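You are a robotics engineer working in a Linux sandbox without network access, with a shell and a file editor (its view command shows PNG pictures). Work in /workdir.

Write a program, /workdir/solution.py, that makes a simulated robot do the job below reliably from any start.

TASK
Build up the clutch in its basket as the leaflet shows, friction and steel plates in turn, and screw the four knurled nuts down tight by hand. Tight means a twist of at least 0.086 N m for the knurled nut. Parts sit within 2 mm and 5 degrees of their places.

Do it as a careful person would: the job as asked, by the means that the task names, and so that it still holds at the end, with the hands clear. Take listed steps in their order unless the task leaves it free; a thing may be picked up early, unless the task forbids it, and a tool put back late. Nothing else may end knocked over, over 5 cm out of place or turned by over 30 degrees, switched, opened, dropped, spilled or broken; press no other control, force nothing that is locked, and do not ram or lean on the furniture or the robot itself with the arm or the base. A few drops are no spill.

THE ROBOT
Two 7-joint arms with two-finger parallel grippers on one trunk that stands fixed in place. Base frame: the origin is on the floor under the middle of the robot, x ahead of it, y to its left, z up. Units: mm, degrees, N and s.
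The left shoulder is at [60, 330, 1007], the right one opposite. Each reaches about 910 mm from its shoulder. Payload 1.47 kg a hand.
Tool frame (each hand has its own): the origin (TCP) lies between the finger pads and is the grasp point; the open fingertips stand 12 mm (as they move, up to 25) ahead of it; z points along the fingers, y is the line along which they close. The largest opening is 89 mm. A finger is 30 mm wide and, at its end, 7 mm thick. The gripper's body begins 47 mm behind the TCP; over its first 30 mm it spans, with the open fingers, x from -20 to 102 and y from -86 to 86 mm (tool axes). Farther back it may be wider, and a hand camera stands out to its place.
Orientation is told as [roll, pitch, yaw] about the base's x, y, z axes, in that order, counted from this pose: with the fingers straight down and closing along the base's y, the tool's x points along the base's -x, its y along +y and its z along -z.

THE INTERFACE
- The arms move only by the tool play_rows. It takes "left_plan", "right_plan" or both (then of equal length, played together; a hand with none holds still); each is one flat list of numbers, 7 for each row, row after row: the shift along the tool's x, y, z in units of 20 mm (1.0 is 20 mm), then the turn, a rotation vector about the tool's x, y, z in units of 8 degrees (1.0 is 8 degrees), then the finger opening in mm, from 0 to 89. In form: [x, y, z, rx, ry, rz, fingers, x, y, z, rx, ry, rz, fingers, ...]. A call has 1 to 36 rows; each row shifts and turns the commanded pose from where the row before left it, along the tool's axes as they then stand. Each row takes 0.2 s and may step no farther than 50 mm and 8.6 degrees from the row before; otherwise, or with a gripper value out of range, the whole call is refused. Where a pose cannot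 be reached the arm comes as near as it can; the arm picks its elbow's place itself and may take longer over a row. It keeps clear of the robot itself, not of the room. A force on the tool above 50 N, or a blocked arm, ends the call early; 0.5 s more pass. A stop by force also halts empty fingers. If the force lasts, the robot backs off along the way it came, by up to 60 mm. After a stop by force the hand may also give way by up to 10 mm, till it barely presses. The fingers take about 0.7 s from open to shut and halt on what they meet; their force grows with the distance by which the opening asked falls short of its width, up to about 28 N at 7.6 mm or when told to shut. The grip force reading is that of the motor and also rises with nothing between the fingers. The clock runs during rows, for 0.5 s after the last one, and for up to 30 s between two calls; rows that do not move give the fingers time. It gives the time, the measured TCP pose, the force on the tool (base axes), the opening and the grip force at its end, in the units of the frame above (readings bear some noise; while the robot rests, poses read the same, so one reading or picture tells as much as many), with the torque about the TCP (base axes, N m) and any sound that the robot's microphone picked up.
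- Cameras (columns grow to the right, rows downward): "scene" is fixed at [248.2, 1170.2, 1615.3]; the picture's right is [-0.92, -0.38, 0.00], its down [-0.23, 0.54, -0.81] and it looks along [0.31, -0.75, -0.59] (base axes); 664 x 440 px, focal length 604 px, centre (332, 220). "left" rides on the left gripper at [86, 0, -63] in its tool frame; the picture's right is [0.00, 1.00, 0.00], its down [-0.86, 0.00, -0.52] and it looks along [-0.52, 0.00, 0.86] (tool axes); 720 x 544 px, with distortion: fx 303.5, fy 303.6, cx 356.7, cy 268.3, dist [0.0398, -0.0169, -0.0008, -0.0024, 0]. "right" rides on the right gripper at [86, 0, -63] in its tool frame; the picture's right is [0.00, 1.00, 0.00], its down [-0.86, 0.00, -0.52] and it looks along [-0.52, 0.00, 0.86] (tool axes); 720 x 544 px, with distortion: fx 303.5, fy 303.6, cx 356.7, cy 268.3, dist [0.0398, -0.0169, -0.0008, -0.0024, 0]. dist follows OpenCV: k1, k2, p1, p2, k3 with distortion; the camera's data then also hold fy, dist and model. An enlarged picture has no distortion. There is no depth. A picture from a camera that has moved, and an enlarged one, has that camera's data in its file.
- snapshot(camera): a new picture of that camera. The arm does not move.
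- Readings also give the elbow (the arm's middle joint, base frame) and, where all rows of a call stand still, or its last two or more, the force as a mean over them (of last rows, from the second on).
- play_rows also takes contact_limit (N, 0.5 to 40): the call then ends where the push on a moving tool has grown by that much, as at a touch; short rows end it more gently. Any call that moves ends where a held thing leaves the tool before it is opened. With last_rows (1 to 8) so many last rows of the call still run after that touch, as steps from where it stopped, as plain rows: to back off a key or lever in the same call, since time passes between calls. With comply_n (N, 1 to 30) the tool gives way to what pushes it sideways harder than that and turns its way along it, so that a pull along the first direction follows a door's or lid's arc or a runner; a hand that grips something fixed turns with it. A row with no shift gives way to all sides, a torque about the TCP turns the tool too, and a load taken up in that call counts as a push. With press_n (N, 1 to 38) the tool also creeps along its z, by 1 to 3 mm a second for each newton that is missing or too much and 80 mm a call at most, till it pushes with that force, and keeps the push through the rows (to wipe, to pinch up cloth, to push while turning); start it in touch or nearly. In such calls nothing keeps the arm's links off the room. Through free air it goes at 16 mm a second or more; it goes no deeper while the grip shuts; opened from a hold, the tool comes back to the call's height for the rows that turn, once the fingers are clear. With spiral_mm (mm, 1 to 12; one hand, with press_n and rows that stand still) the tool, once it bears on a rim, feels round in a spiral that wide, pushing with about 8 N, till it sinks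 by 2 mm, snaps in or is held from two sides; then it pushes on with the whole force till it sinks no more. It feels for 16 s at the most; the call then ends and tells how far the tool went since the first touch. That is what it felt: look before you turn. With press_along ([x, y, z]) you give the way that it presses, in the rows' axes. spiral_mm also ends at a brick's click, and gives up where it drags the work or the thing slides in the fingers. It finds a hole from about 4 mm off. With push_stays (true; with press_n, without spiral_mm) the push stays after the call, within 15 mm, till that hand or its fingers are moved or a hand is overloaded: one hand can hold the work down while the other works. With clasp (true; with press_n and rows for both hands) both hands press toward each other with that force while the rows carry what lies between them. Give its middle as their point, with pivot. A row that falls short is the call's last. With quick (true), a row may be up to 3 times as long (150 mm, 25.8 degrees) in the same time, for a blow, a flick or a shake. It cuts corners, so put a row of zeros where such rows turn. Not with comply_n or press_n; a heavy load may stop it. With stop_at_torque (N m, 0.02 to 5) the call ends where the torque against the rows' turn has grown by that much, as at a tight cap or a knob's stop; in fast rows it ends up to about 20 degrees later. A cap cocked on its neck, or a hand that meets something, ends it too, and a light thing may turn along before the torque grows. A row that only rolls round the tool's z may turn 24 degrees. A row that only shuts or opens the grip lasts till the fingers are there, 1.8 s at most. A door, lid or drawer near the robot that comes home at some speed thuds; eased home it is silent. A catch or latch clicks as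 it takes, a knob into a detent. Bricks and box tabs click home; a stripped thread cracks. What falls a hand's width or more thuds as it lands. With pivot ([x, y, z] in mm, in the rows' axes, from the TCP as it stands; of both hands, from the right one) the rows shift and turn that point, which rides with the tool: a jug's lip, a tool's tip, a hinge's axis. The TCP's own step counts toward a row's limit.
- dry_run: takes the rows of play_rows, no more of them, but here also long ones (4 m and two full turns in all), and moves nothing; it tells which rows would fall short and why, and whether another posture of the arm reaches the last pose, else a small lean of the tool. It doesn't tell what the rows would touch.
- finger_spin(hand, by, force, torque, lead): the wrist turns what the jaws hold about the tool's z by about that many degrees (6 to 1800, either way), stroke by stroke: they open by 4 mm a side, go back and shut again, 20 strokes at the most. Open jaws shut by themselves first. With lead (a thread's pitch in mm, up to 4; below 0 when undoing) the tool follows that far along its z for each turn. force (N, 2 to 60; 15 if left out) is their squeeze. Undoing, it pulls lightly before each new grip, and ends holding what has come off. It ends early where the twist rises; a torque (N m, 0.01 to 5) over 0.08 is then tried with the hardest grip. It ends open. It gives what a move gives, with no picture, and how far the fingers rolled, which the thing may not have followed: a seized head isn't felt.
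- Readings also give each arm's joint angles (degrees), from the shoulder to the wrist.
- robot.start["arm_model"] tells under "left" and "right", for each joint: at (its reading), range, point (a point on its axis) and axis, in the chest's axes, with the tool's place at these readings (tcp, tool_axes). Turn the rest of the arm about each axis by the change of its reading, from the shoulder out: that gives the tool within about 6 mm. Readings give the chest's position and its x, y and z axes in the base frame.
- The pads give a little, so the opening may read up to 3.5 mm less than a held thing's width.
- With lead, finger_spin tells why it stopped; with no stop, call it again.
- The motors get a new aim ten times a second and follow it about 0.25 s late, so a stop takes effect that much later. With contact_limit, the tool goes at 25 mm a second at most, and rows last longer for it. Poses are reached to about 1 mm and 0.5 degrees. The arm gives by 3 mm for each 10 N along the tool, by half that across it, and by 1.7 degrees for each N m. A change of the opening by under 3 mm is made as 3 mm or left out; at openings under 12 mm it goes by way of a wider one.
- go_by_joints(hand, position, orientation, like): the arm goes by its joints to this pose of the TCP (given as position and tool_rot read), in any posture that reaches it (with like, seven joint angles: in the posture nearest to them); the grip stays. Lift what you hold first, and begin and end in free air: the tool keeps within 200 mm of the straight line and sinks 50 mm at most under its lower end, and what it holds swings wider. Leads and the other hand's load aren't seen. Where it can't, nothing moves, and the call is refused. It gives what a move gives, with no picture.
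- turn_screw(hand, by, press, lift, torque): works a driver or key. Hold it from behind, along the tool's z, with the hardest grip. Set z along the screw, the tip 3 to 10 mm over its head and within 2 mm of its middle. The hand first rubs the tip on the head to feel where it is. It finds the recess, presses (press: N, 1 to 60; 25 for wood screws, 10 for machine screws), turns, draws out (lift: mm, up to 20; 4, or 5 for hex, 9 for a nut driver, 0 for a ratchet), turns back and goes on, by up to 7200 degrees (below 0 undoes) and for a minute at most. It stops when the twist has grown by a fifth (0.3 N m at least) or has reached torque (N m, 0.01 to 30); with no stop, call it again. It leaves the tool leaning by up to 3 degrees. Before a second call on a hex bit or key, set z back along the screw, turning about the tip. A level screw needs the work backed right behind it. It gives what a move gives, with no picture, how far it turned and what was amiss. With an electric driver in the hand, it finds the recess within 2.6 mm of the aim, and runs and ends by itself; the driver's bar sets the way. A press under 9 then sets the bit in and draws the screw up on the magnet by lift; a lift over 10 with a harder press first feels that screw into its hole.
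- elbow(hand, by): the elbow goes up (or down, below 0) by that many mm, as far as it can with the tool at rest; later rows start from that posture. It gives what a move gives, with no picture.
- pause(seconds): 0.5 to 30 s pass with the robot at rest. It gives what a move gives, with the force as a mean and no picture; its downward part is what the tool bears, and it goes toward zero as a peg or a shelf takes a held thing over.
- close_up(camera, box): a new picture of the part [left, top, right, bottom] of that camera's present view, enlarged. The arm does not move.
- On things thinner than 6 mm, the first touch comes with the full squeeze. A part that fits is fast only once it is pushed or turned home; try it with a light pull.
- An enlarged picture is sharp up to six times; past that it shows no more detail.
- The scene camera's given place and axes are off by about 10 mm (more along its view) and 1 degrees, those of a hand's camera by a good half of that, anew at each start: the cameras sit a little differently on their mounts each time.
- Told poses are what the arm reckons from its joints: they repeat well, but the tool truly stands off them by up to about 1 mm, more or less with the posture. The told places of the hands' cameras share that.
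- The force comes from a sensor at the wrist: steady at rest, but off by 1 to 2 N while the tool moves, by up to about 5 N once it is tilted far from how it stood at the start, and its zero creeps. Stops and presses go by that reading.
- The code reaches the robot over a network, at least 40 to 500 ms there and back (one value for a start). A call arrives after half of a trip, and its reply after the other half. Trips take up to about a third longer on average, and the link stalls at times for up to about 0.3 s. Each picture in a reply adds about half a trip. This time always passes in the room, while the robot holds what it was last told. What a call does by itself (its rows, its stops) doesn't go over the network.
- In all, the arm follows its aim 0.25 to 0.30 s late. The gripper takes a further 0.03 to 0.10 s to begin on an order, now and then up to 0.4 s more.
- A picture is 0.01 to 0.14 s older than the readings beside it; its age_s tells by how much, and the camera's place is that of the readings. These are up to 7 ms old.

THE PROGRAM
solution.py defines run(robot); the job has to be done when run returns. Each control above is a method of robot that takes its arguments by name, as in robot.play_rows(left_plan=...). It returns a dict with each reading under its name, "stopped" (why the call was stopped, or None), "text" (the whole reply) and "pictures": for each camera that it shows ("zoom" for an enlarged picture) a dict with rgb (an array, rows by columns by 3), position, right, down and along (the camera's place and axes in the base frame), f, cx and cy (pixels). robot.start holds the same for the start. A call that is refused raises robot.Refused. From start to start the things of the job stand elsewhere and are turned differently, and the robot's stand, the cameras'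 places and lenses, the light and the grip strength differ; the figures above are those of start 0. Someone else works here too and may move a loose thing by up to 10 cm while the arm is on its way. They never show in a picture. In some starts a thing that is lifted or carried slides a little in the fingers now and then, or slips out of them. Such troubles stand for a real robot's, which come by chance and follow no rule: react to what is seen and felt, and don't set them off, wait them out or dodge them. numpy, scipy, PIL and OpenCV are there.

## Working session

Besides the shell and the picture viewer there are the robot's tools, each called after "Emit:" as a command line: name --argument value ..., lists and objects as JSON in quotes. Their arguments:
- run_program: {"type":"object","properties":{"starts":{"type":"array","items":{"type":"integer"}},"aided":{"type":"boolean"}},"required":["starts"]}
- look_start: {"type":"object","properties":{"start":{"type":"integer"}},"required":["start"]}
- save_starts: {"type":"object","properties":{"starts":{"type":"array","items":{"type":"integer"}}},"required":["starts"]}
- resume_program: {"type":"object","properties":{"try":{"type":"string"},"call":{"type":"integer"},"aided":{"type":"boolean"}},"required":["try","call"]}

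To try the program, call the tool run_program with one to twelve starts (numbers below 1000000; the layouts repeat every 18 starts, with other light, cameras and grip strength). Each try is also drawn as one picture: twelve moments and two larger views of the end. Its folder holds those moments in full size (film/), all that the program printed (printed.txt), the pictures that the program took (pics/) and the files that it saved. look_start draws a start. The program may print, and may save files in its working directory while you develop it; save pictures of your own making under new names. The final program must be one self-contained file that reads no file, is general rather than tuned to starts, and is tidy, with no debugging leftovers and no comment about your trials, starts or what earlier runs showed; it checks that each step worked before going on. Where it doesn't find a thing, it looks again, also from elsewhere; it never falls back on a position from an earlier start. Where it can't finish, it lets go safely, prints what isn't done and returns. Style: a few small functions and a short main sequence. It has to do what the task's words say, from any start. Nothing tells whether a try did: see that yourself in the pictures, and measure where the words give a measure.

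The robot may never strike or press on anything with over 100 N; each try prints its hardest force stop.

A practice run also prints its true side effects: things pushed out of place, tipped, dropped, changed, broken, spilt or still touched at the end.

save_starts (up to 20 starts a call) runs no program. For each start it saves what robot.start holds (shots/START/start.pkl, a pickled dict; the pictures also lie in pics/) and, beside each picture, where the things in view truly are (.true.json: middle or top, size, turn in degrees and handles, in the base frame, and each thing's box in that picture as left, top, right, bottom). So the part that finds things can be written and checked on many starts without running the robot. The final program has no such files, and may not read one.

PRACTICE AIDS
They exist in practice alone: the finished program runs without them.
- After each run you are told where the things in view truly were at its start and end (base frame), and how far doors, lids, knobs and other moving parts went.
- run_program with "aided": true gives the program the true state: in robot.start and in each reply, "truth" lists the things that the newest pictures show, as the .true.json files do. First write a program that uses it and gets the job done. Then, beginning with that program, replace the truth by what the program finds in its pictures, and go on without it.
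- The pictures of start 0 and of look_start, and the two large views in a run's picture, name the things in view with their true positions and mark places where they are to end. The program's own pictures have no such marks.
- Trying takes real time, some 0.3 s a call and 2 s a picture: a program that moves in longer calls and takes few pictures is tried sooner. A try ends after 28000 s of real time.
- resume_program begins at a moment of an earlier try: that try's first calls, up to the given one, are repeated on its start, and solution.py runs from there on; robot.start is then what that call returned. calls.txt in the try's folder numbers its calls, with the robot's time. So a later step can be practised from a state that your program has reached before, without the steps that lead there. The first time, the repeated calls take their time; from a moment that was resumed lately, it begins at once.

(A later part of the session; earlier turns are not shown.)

```bash
cd /workdir && ls runs/040_start52 runs/040_start52/film; ls runs/040_start52/pics | tail -6; tail -12 runs/040_start52/calls.txt | cut -c1-260
```

```text
runs/040_start52:
calls.txt
film
film.png
pics
printed.txt
solution.py

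runs/040_start52/film:
00_0s.png
01_47s.png
02_104s.png
03_170s.png
04_275s.png
05_423s.png
06_586s.png
07_772s.png
08_958s.png
09_1190s.png
10_1473s.png
11_1809s.png
830_zoom.json
830_zoom.png
848_zoom.json
848_zoom.png
864_zoom.json
864_zoom.png
806 1790.3 s play_rows
807 1795.3 s play_rows
808 1796.4 s play_rows
809 1797.5 s play_rows
810 1798.6 s play_rows
811 1799.8 s play_rows
812 1800.9 s play_rows
813 1802.0 s play_rows
814 1803.5 s play_rows
815 1804.8 s play_rows
816 1806.2 s play_rows
817 1809.2 s play_rows
```

View /workdir/runs/040_start63/film.png

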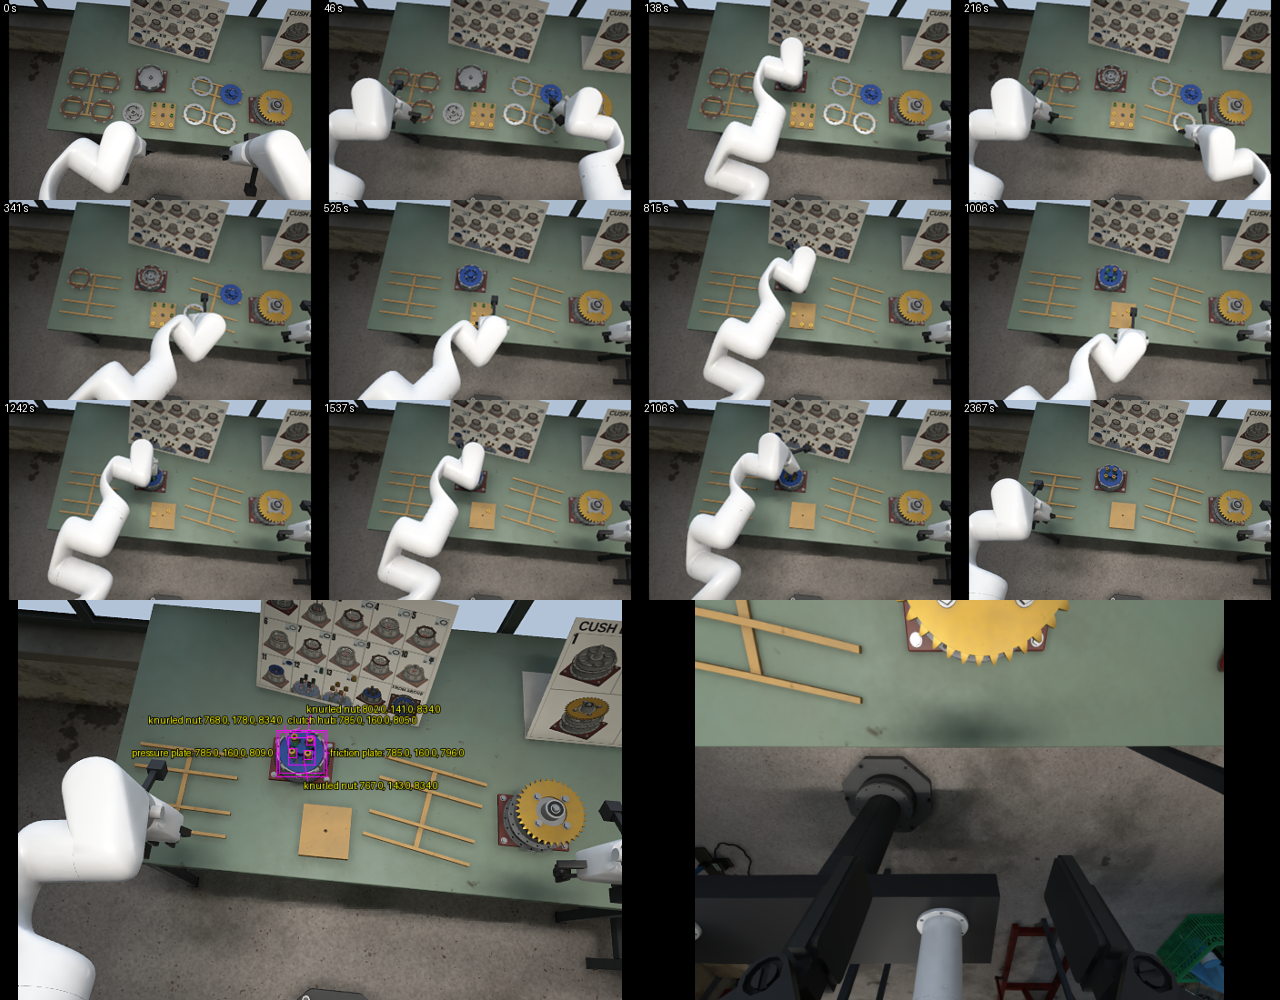

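```bash
cd /workdir && python3 - <<'EOF'
import cv2, glob, numpy as np
tiles=[]; tiles2=[]
for s in range(52,64):
    f=sorted(glob.glob(f'runs/040_start{s}/film/*.png'))[-1]; im=cv2.imread(f); h,w=im.shape[:2]
    t=cv2.resize(im[int(.12*h):int(.72*h), int(.12*w):], (440,226), interpolation=cv2.INTER_AREA); cv2.putText(t,str(s),(4,20),0,.7,(0,255,255),2); tiles.append(t)
    z=sorted(glob.glob(f'runs/040_start{s}/pics/*_zoom.png'), key=lambda p:int(p.split('/')[-1].split('_')[0]))[-4:]
    r=np.hstack([cv2.resize(cv2.imread(p),(160,121),interpolation=cv2.INTER_AREA) for p in z]); cv2.putText(r,str(s),(4,20),0,.7,(0,255,255),2); tiles2.append(r)
cv2.imwrite('dev/end_040.png', np.vstack([np.hstack(tiles[i:i+3]) for i in range(0,12,3)]))
cv2.imwrite('dev/nuts_040.png', np.vstack([np.hstack(tiles2[i:i+2]) for i in range(0,12,2)]))
print(h,w)
EOF
```

```text
400 640
```

View /workdir/dev/end_040.png

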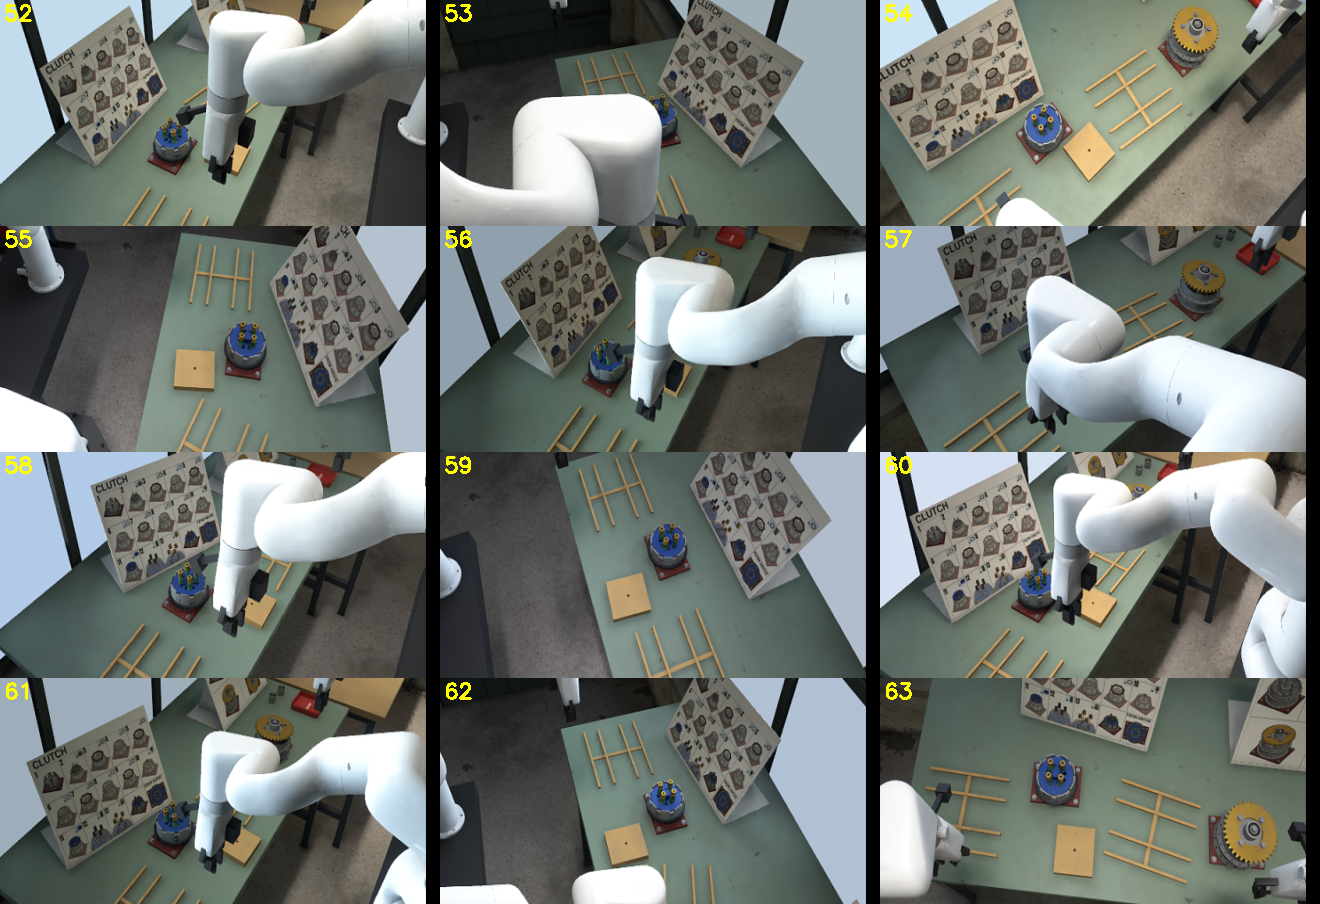

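View /workdir/dev/nuts_040.png

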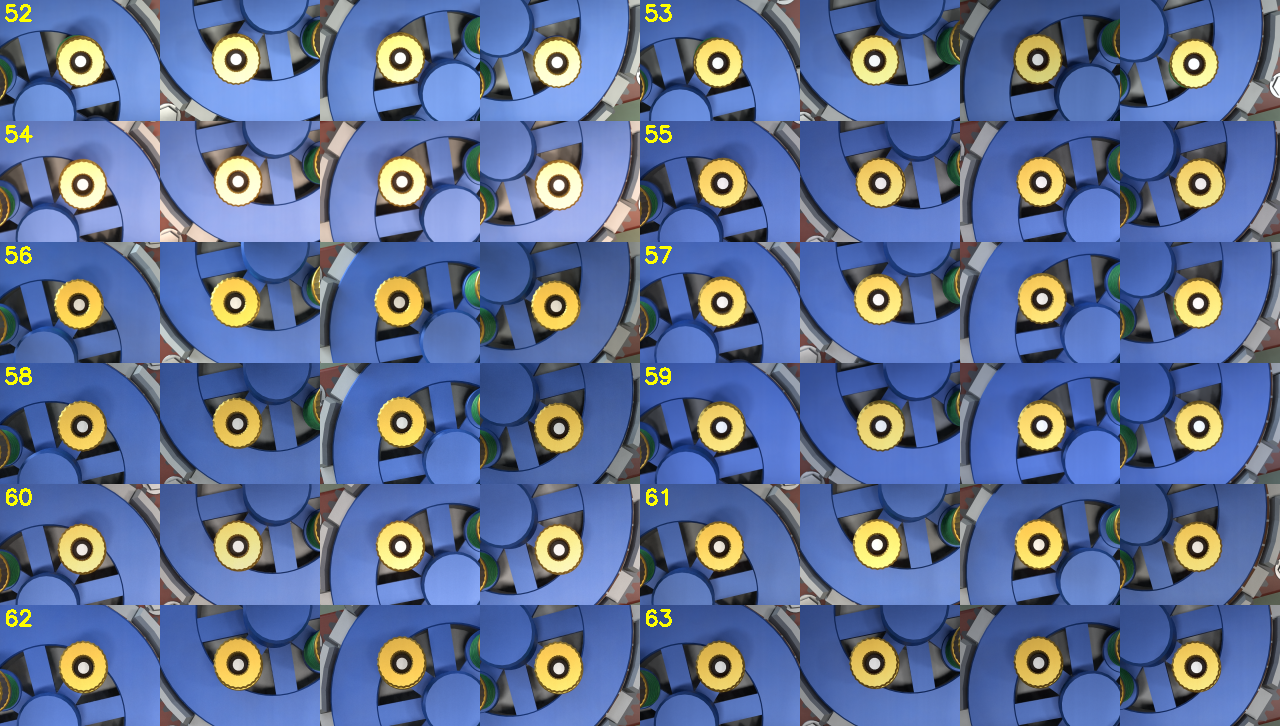

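```bash
cd /workdir && python3 - <<'EOF'
for s in range(52,64):
    L=[l.split() for l in open(f'runs/040_start{s}/calls.txt') if l.split() and l.split()[0].isdigit()]
    idx=[i for i,l in enumerate(L) if l[-1]=='close_up']+[len(L)-1]
    seg=[(b-a, float(L[b][1])-float(L[a][1])) for a,b in zip(idx,idx[1:])]
    print(s, 'calls in last 8 visits', [c for c,t in seg[-8:]], 'long segments before', [c for c,t in seg[:-8] if c>25])
EOF
```

```text
52 calls in last 8 visits [15, 16, 15, 16, 15, 17, 16, 19] long segments before [51, 52, 58, 60]
53 calls in last 8 visits [15, 17, 15, 17, 18, 16, 15, 15] long segments before [58, 52, 58, 58]
54 calls in last 8 visits [17, 24, 43, 15, 15, 16, 15, 21] long segments before [51, 60, 65, 60]
55 calls in last 8 visits [15, 16, 15, 16, 15, 16, 15, 15] long segments before [51, 52, 58, 58]
56 calls in last 8 visits [15, 17, 15, 15, 15, 20, 15, 15] long segments before [44, 52, 65, 58]
57 calls in last 8 visits [16, 16, 19, 16, 15, 20, 17, 15] long segments before [51, 60, 65, 60]
58 calls in last 8 visits [15, 16, 15, 15, 15, 16, 17, 14] long segments before [44, 52, 58, 65]
59 calls in last 8 visits [22, 16, 32, 36, 18, 16, 15, 14] long segments before [58, 52, 72, 58]
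60 calls in last 8 visits [16, 16, 18, 15, 16, 16, 23, 14] long segments before [51, 52, 58, 58]
61 calls in last 8 visits [15, 16, 15, 16, 15, 24, 15, 22] long segments before [51, 44, 65, 51]
62 calls in last 8 visits [16, 16, 17, 19, 15, 16, 19, 15] long segments before [51, 52, 65, 68]
63 calls in last 8 visits [15, 48, 50, 50, 15, 48, 15, 49] long segments before [107, 100, 107, 52]
```

```bash
cd /workdir && python3 - <<'EOF'
import cv2, glob, json, numpy as np
rows=[]
for s in (52,58,62,63):
    L=[l.split() for l in open(f'runs/040_start{s}/calls.txt') if l.split() and l.split()[0].isdigit()]
    g=[i for i,l in enumerate(L) if l[-1]=='go_by_joints'][0]
    n=sum(l[-1]=='close_up' for l in L[:g])
    z=sorted(glob.glob(f'runs/040_start{s}/pics/*_zoom.png'), key=lambda p:int(p.split('/')[-1].split('_')[0]))
    print(s, g, n, len(z), sum(l[-1]=='close_up' for l in L), [p.split('/')[-1] for p in z[n-2:n+4]])
    if len(z)<n+3: continue
    a=cv2.imread(z[n-1]); b=cv2.imread(z[n+2])
    r=np.hstack([cv2.resize(a,(396,300),interpolation=cv2.INTER_AREA), cv2.resize(b,(396,300),interpolation=cv2.INTER_AREA)]); cv2.putText(r,str(s),(4,20),0,.7,(0,255,255),2); rows.append(r)
if len(rows)==4: cv2.imwrite('dev/miss_040.png', np.vstack([np.hstack(rows[:2]), np.hstack(rows[2:])]))
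EOF
cmp solution.py runs/040_start52/solution.py && echo same; grep -n -i -E "open\(|pickle|truth|debug|start [0-9]|trial" solution.py
```

```text
52 457 104 135 135 ['501_zoom.png', '502_zoom.png', '513_zoom.png', '517_zoom.png', '519_zoom.png', '521_zoom.png']
58 447 104 135 135 ['489_zoom.png', '490_zoom.png', '501_zoom.png', '505_zoom.png', '507_zoom.png', '509_zoom.png']
62 358 93 136 136 ['396_zoom.png', '397_zoom.png', '409_zoom.png', '412_zoom.png', '414_zoom.png', '417_zoom.png']
63 505 103 134 134 ['551_zoom.png', '552_zoom.png', '564_zoom.png', '567_zoom.png', '569_zoom.png', '571_zoom.png']
same
```

View /workdir/dev/miss_040.png

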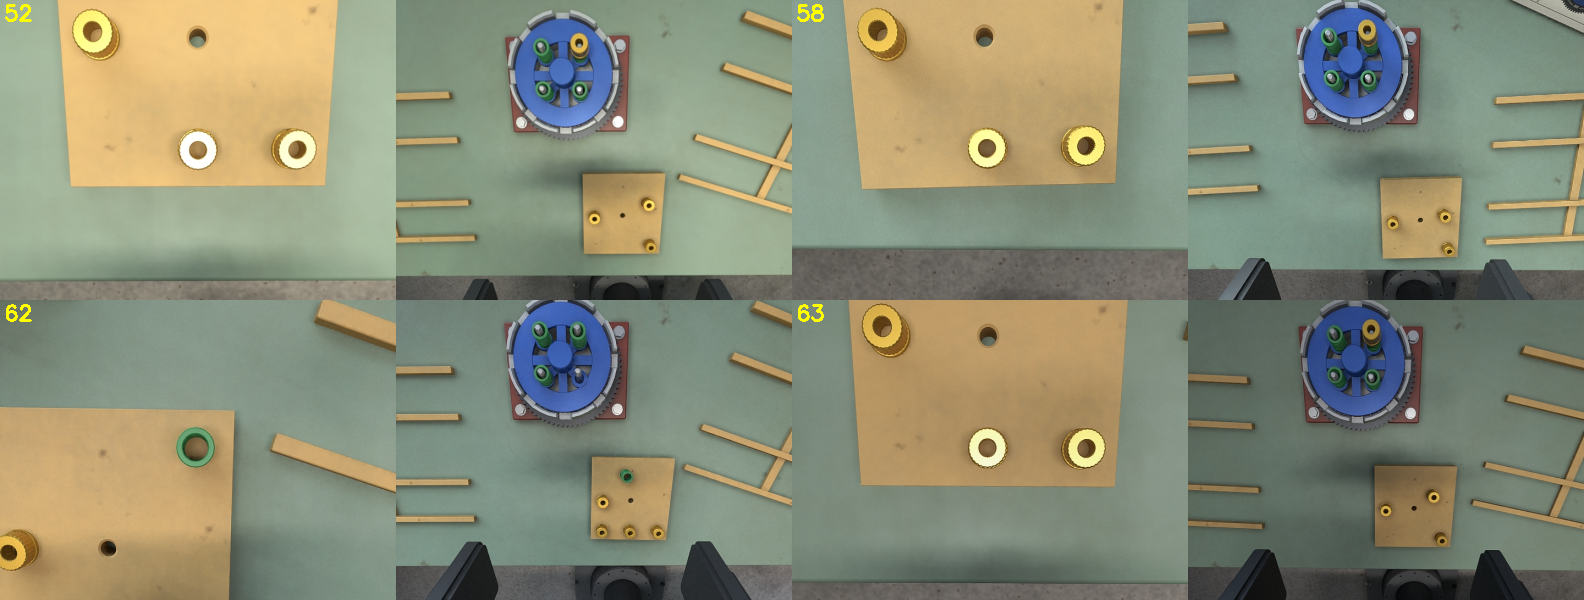

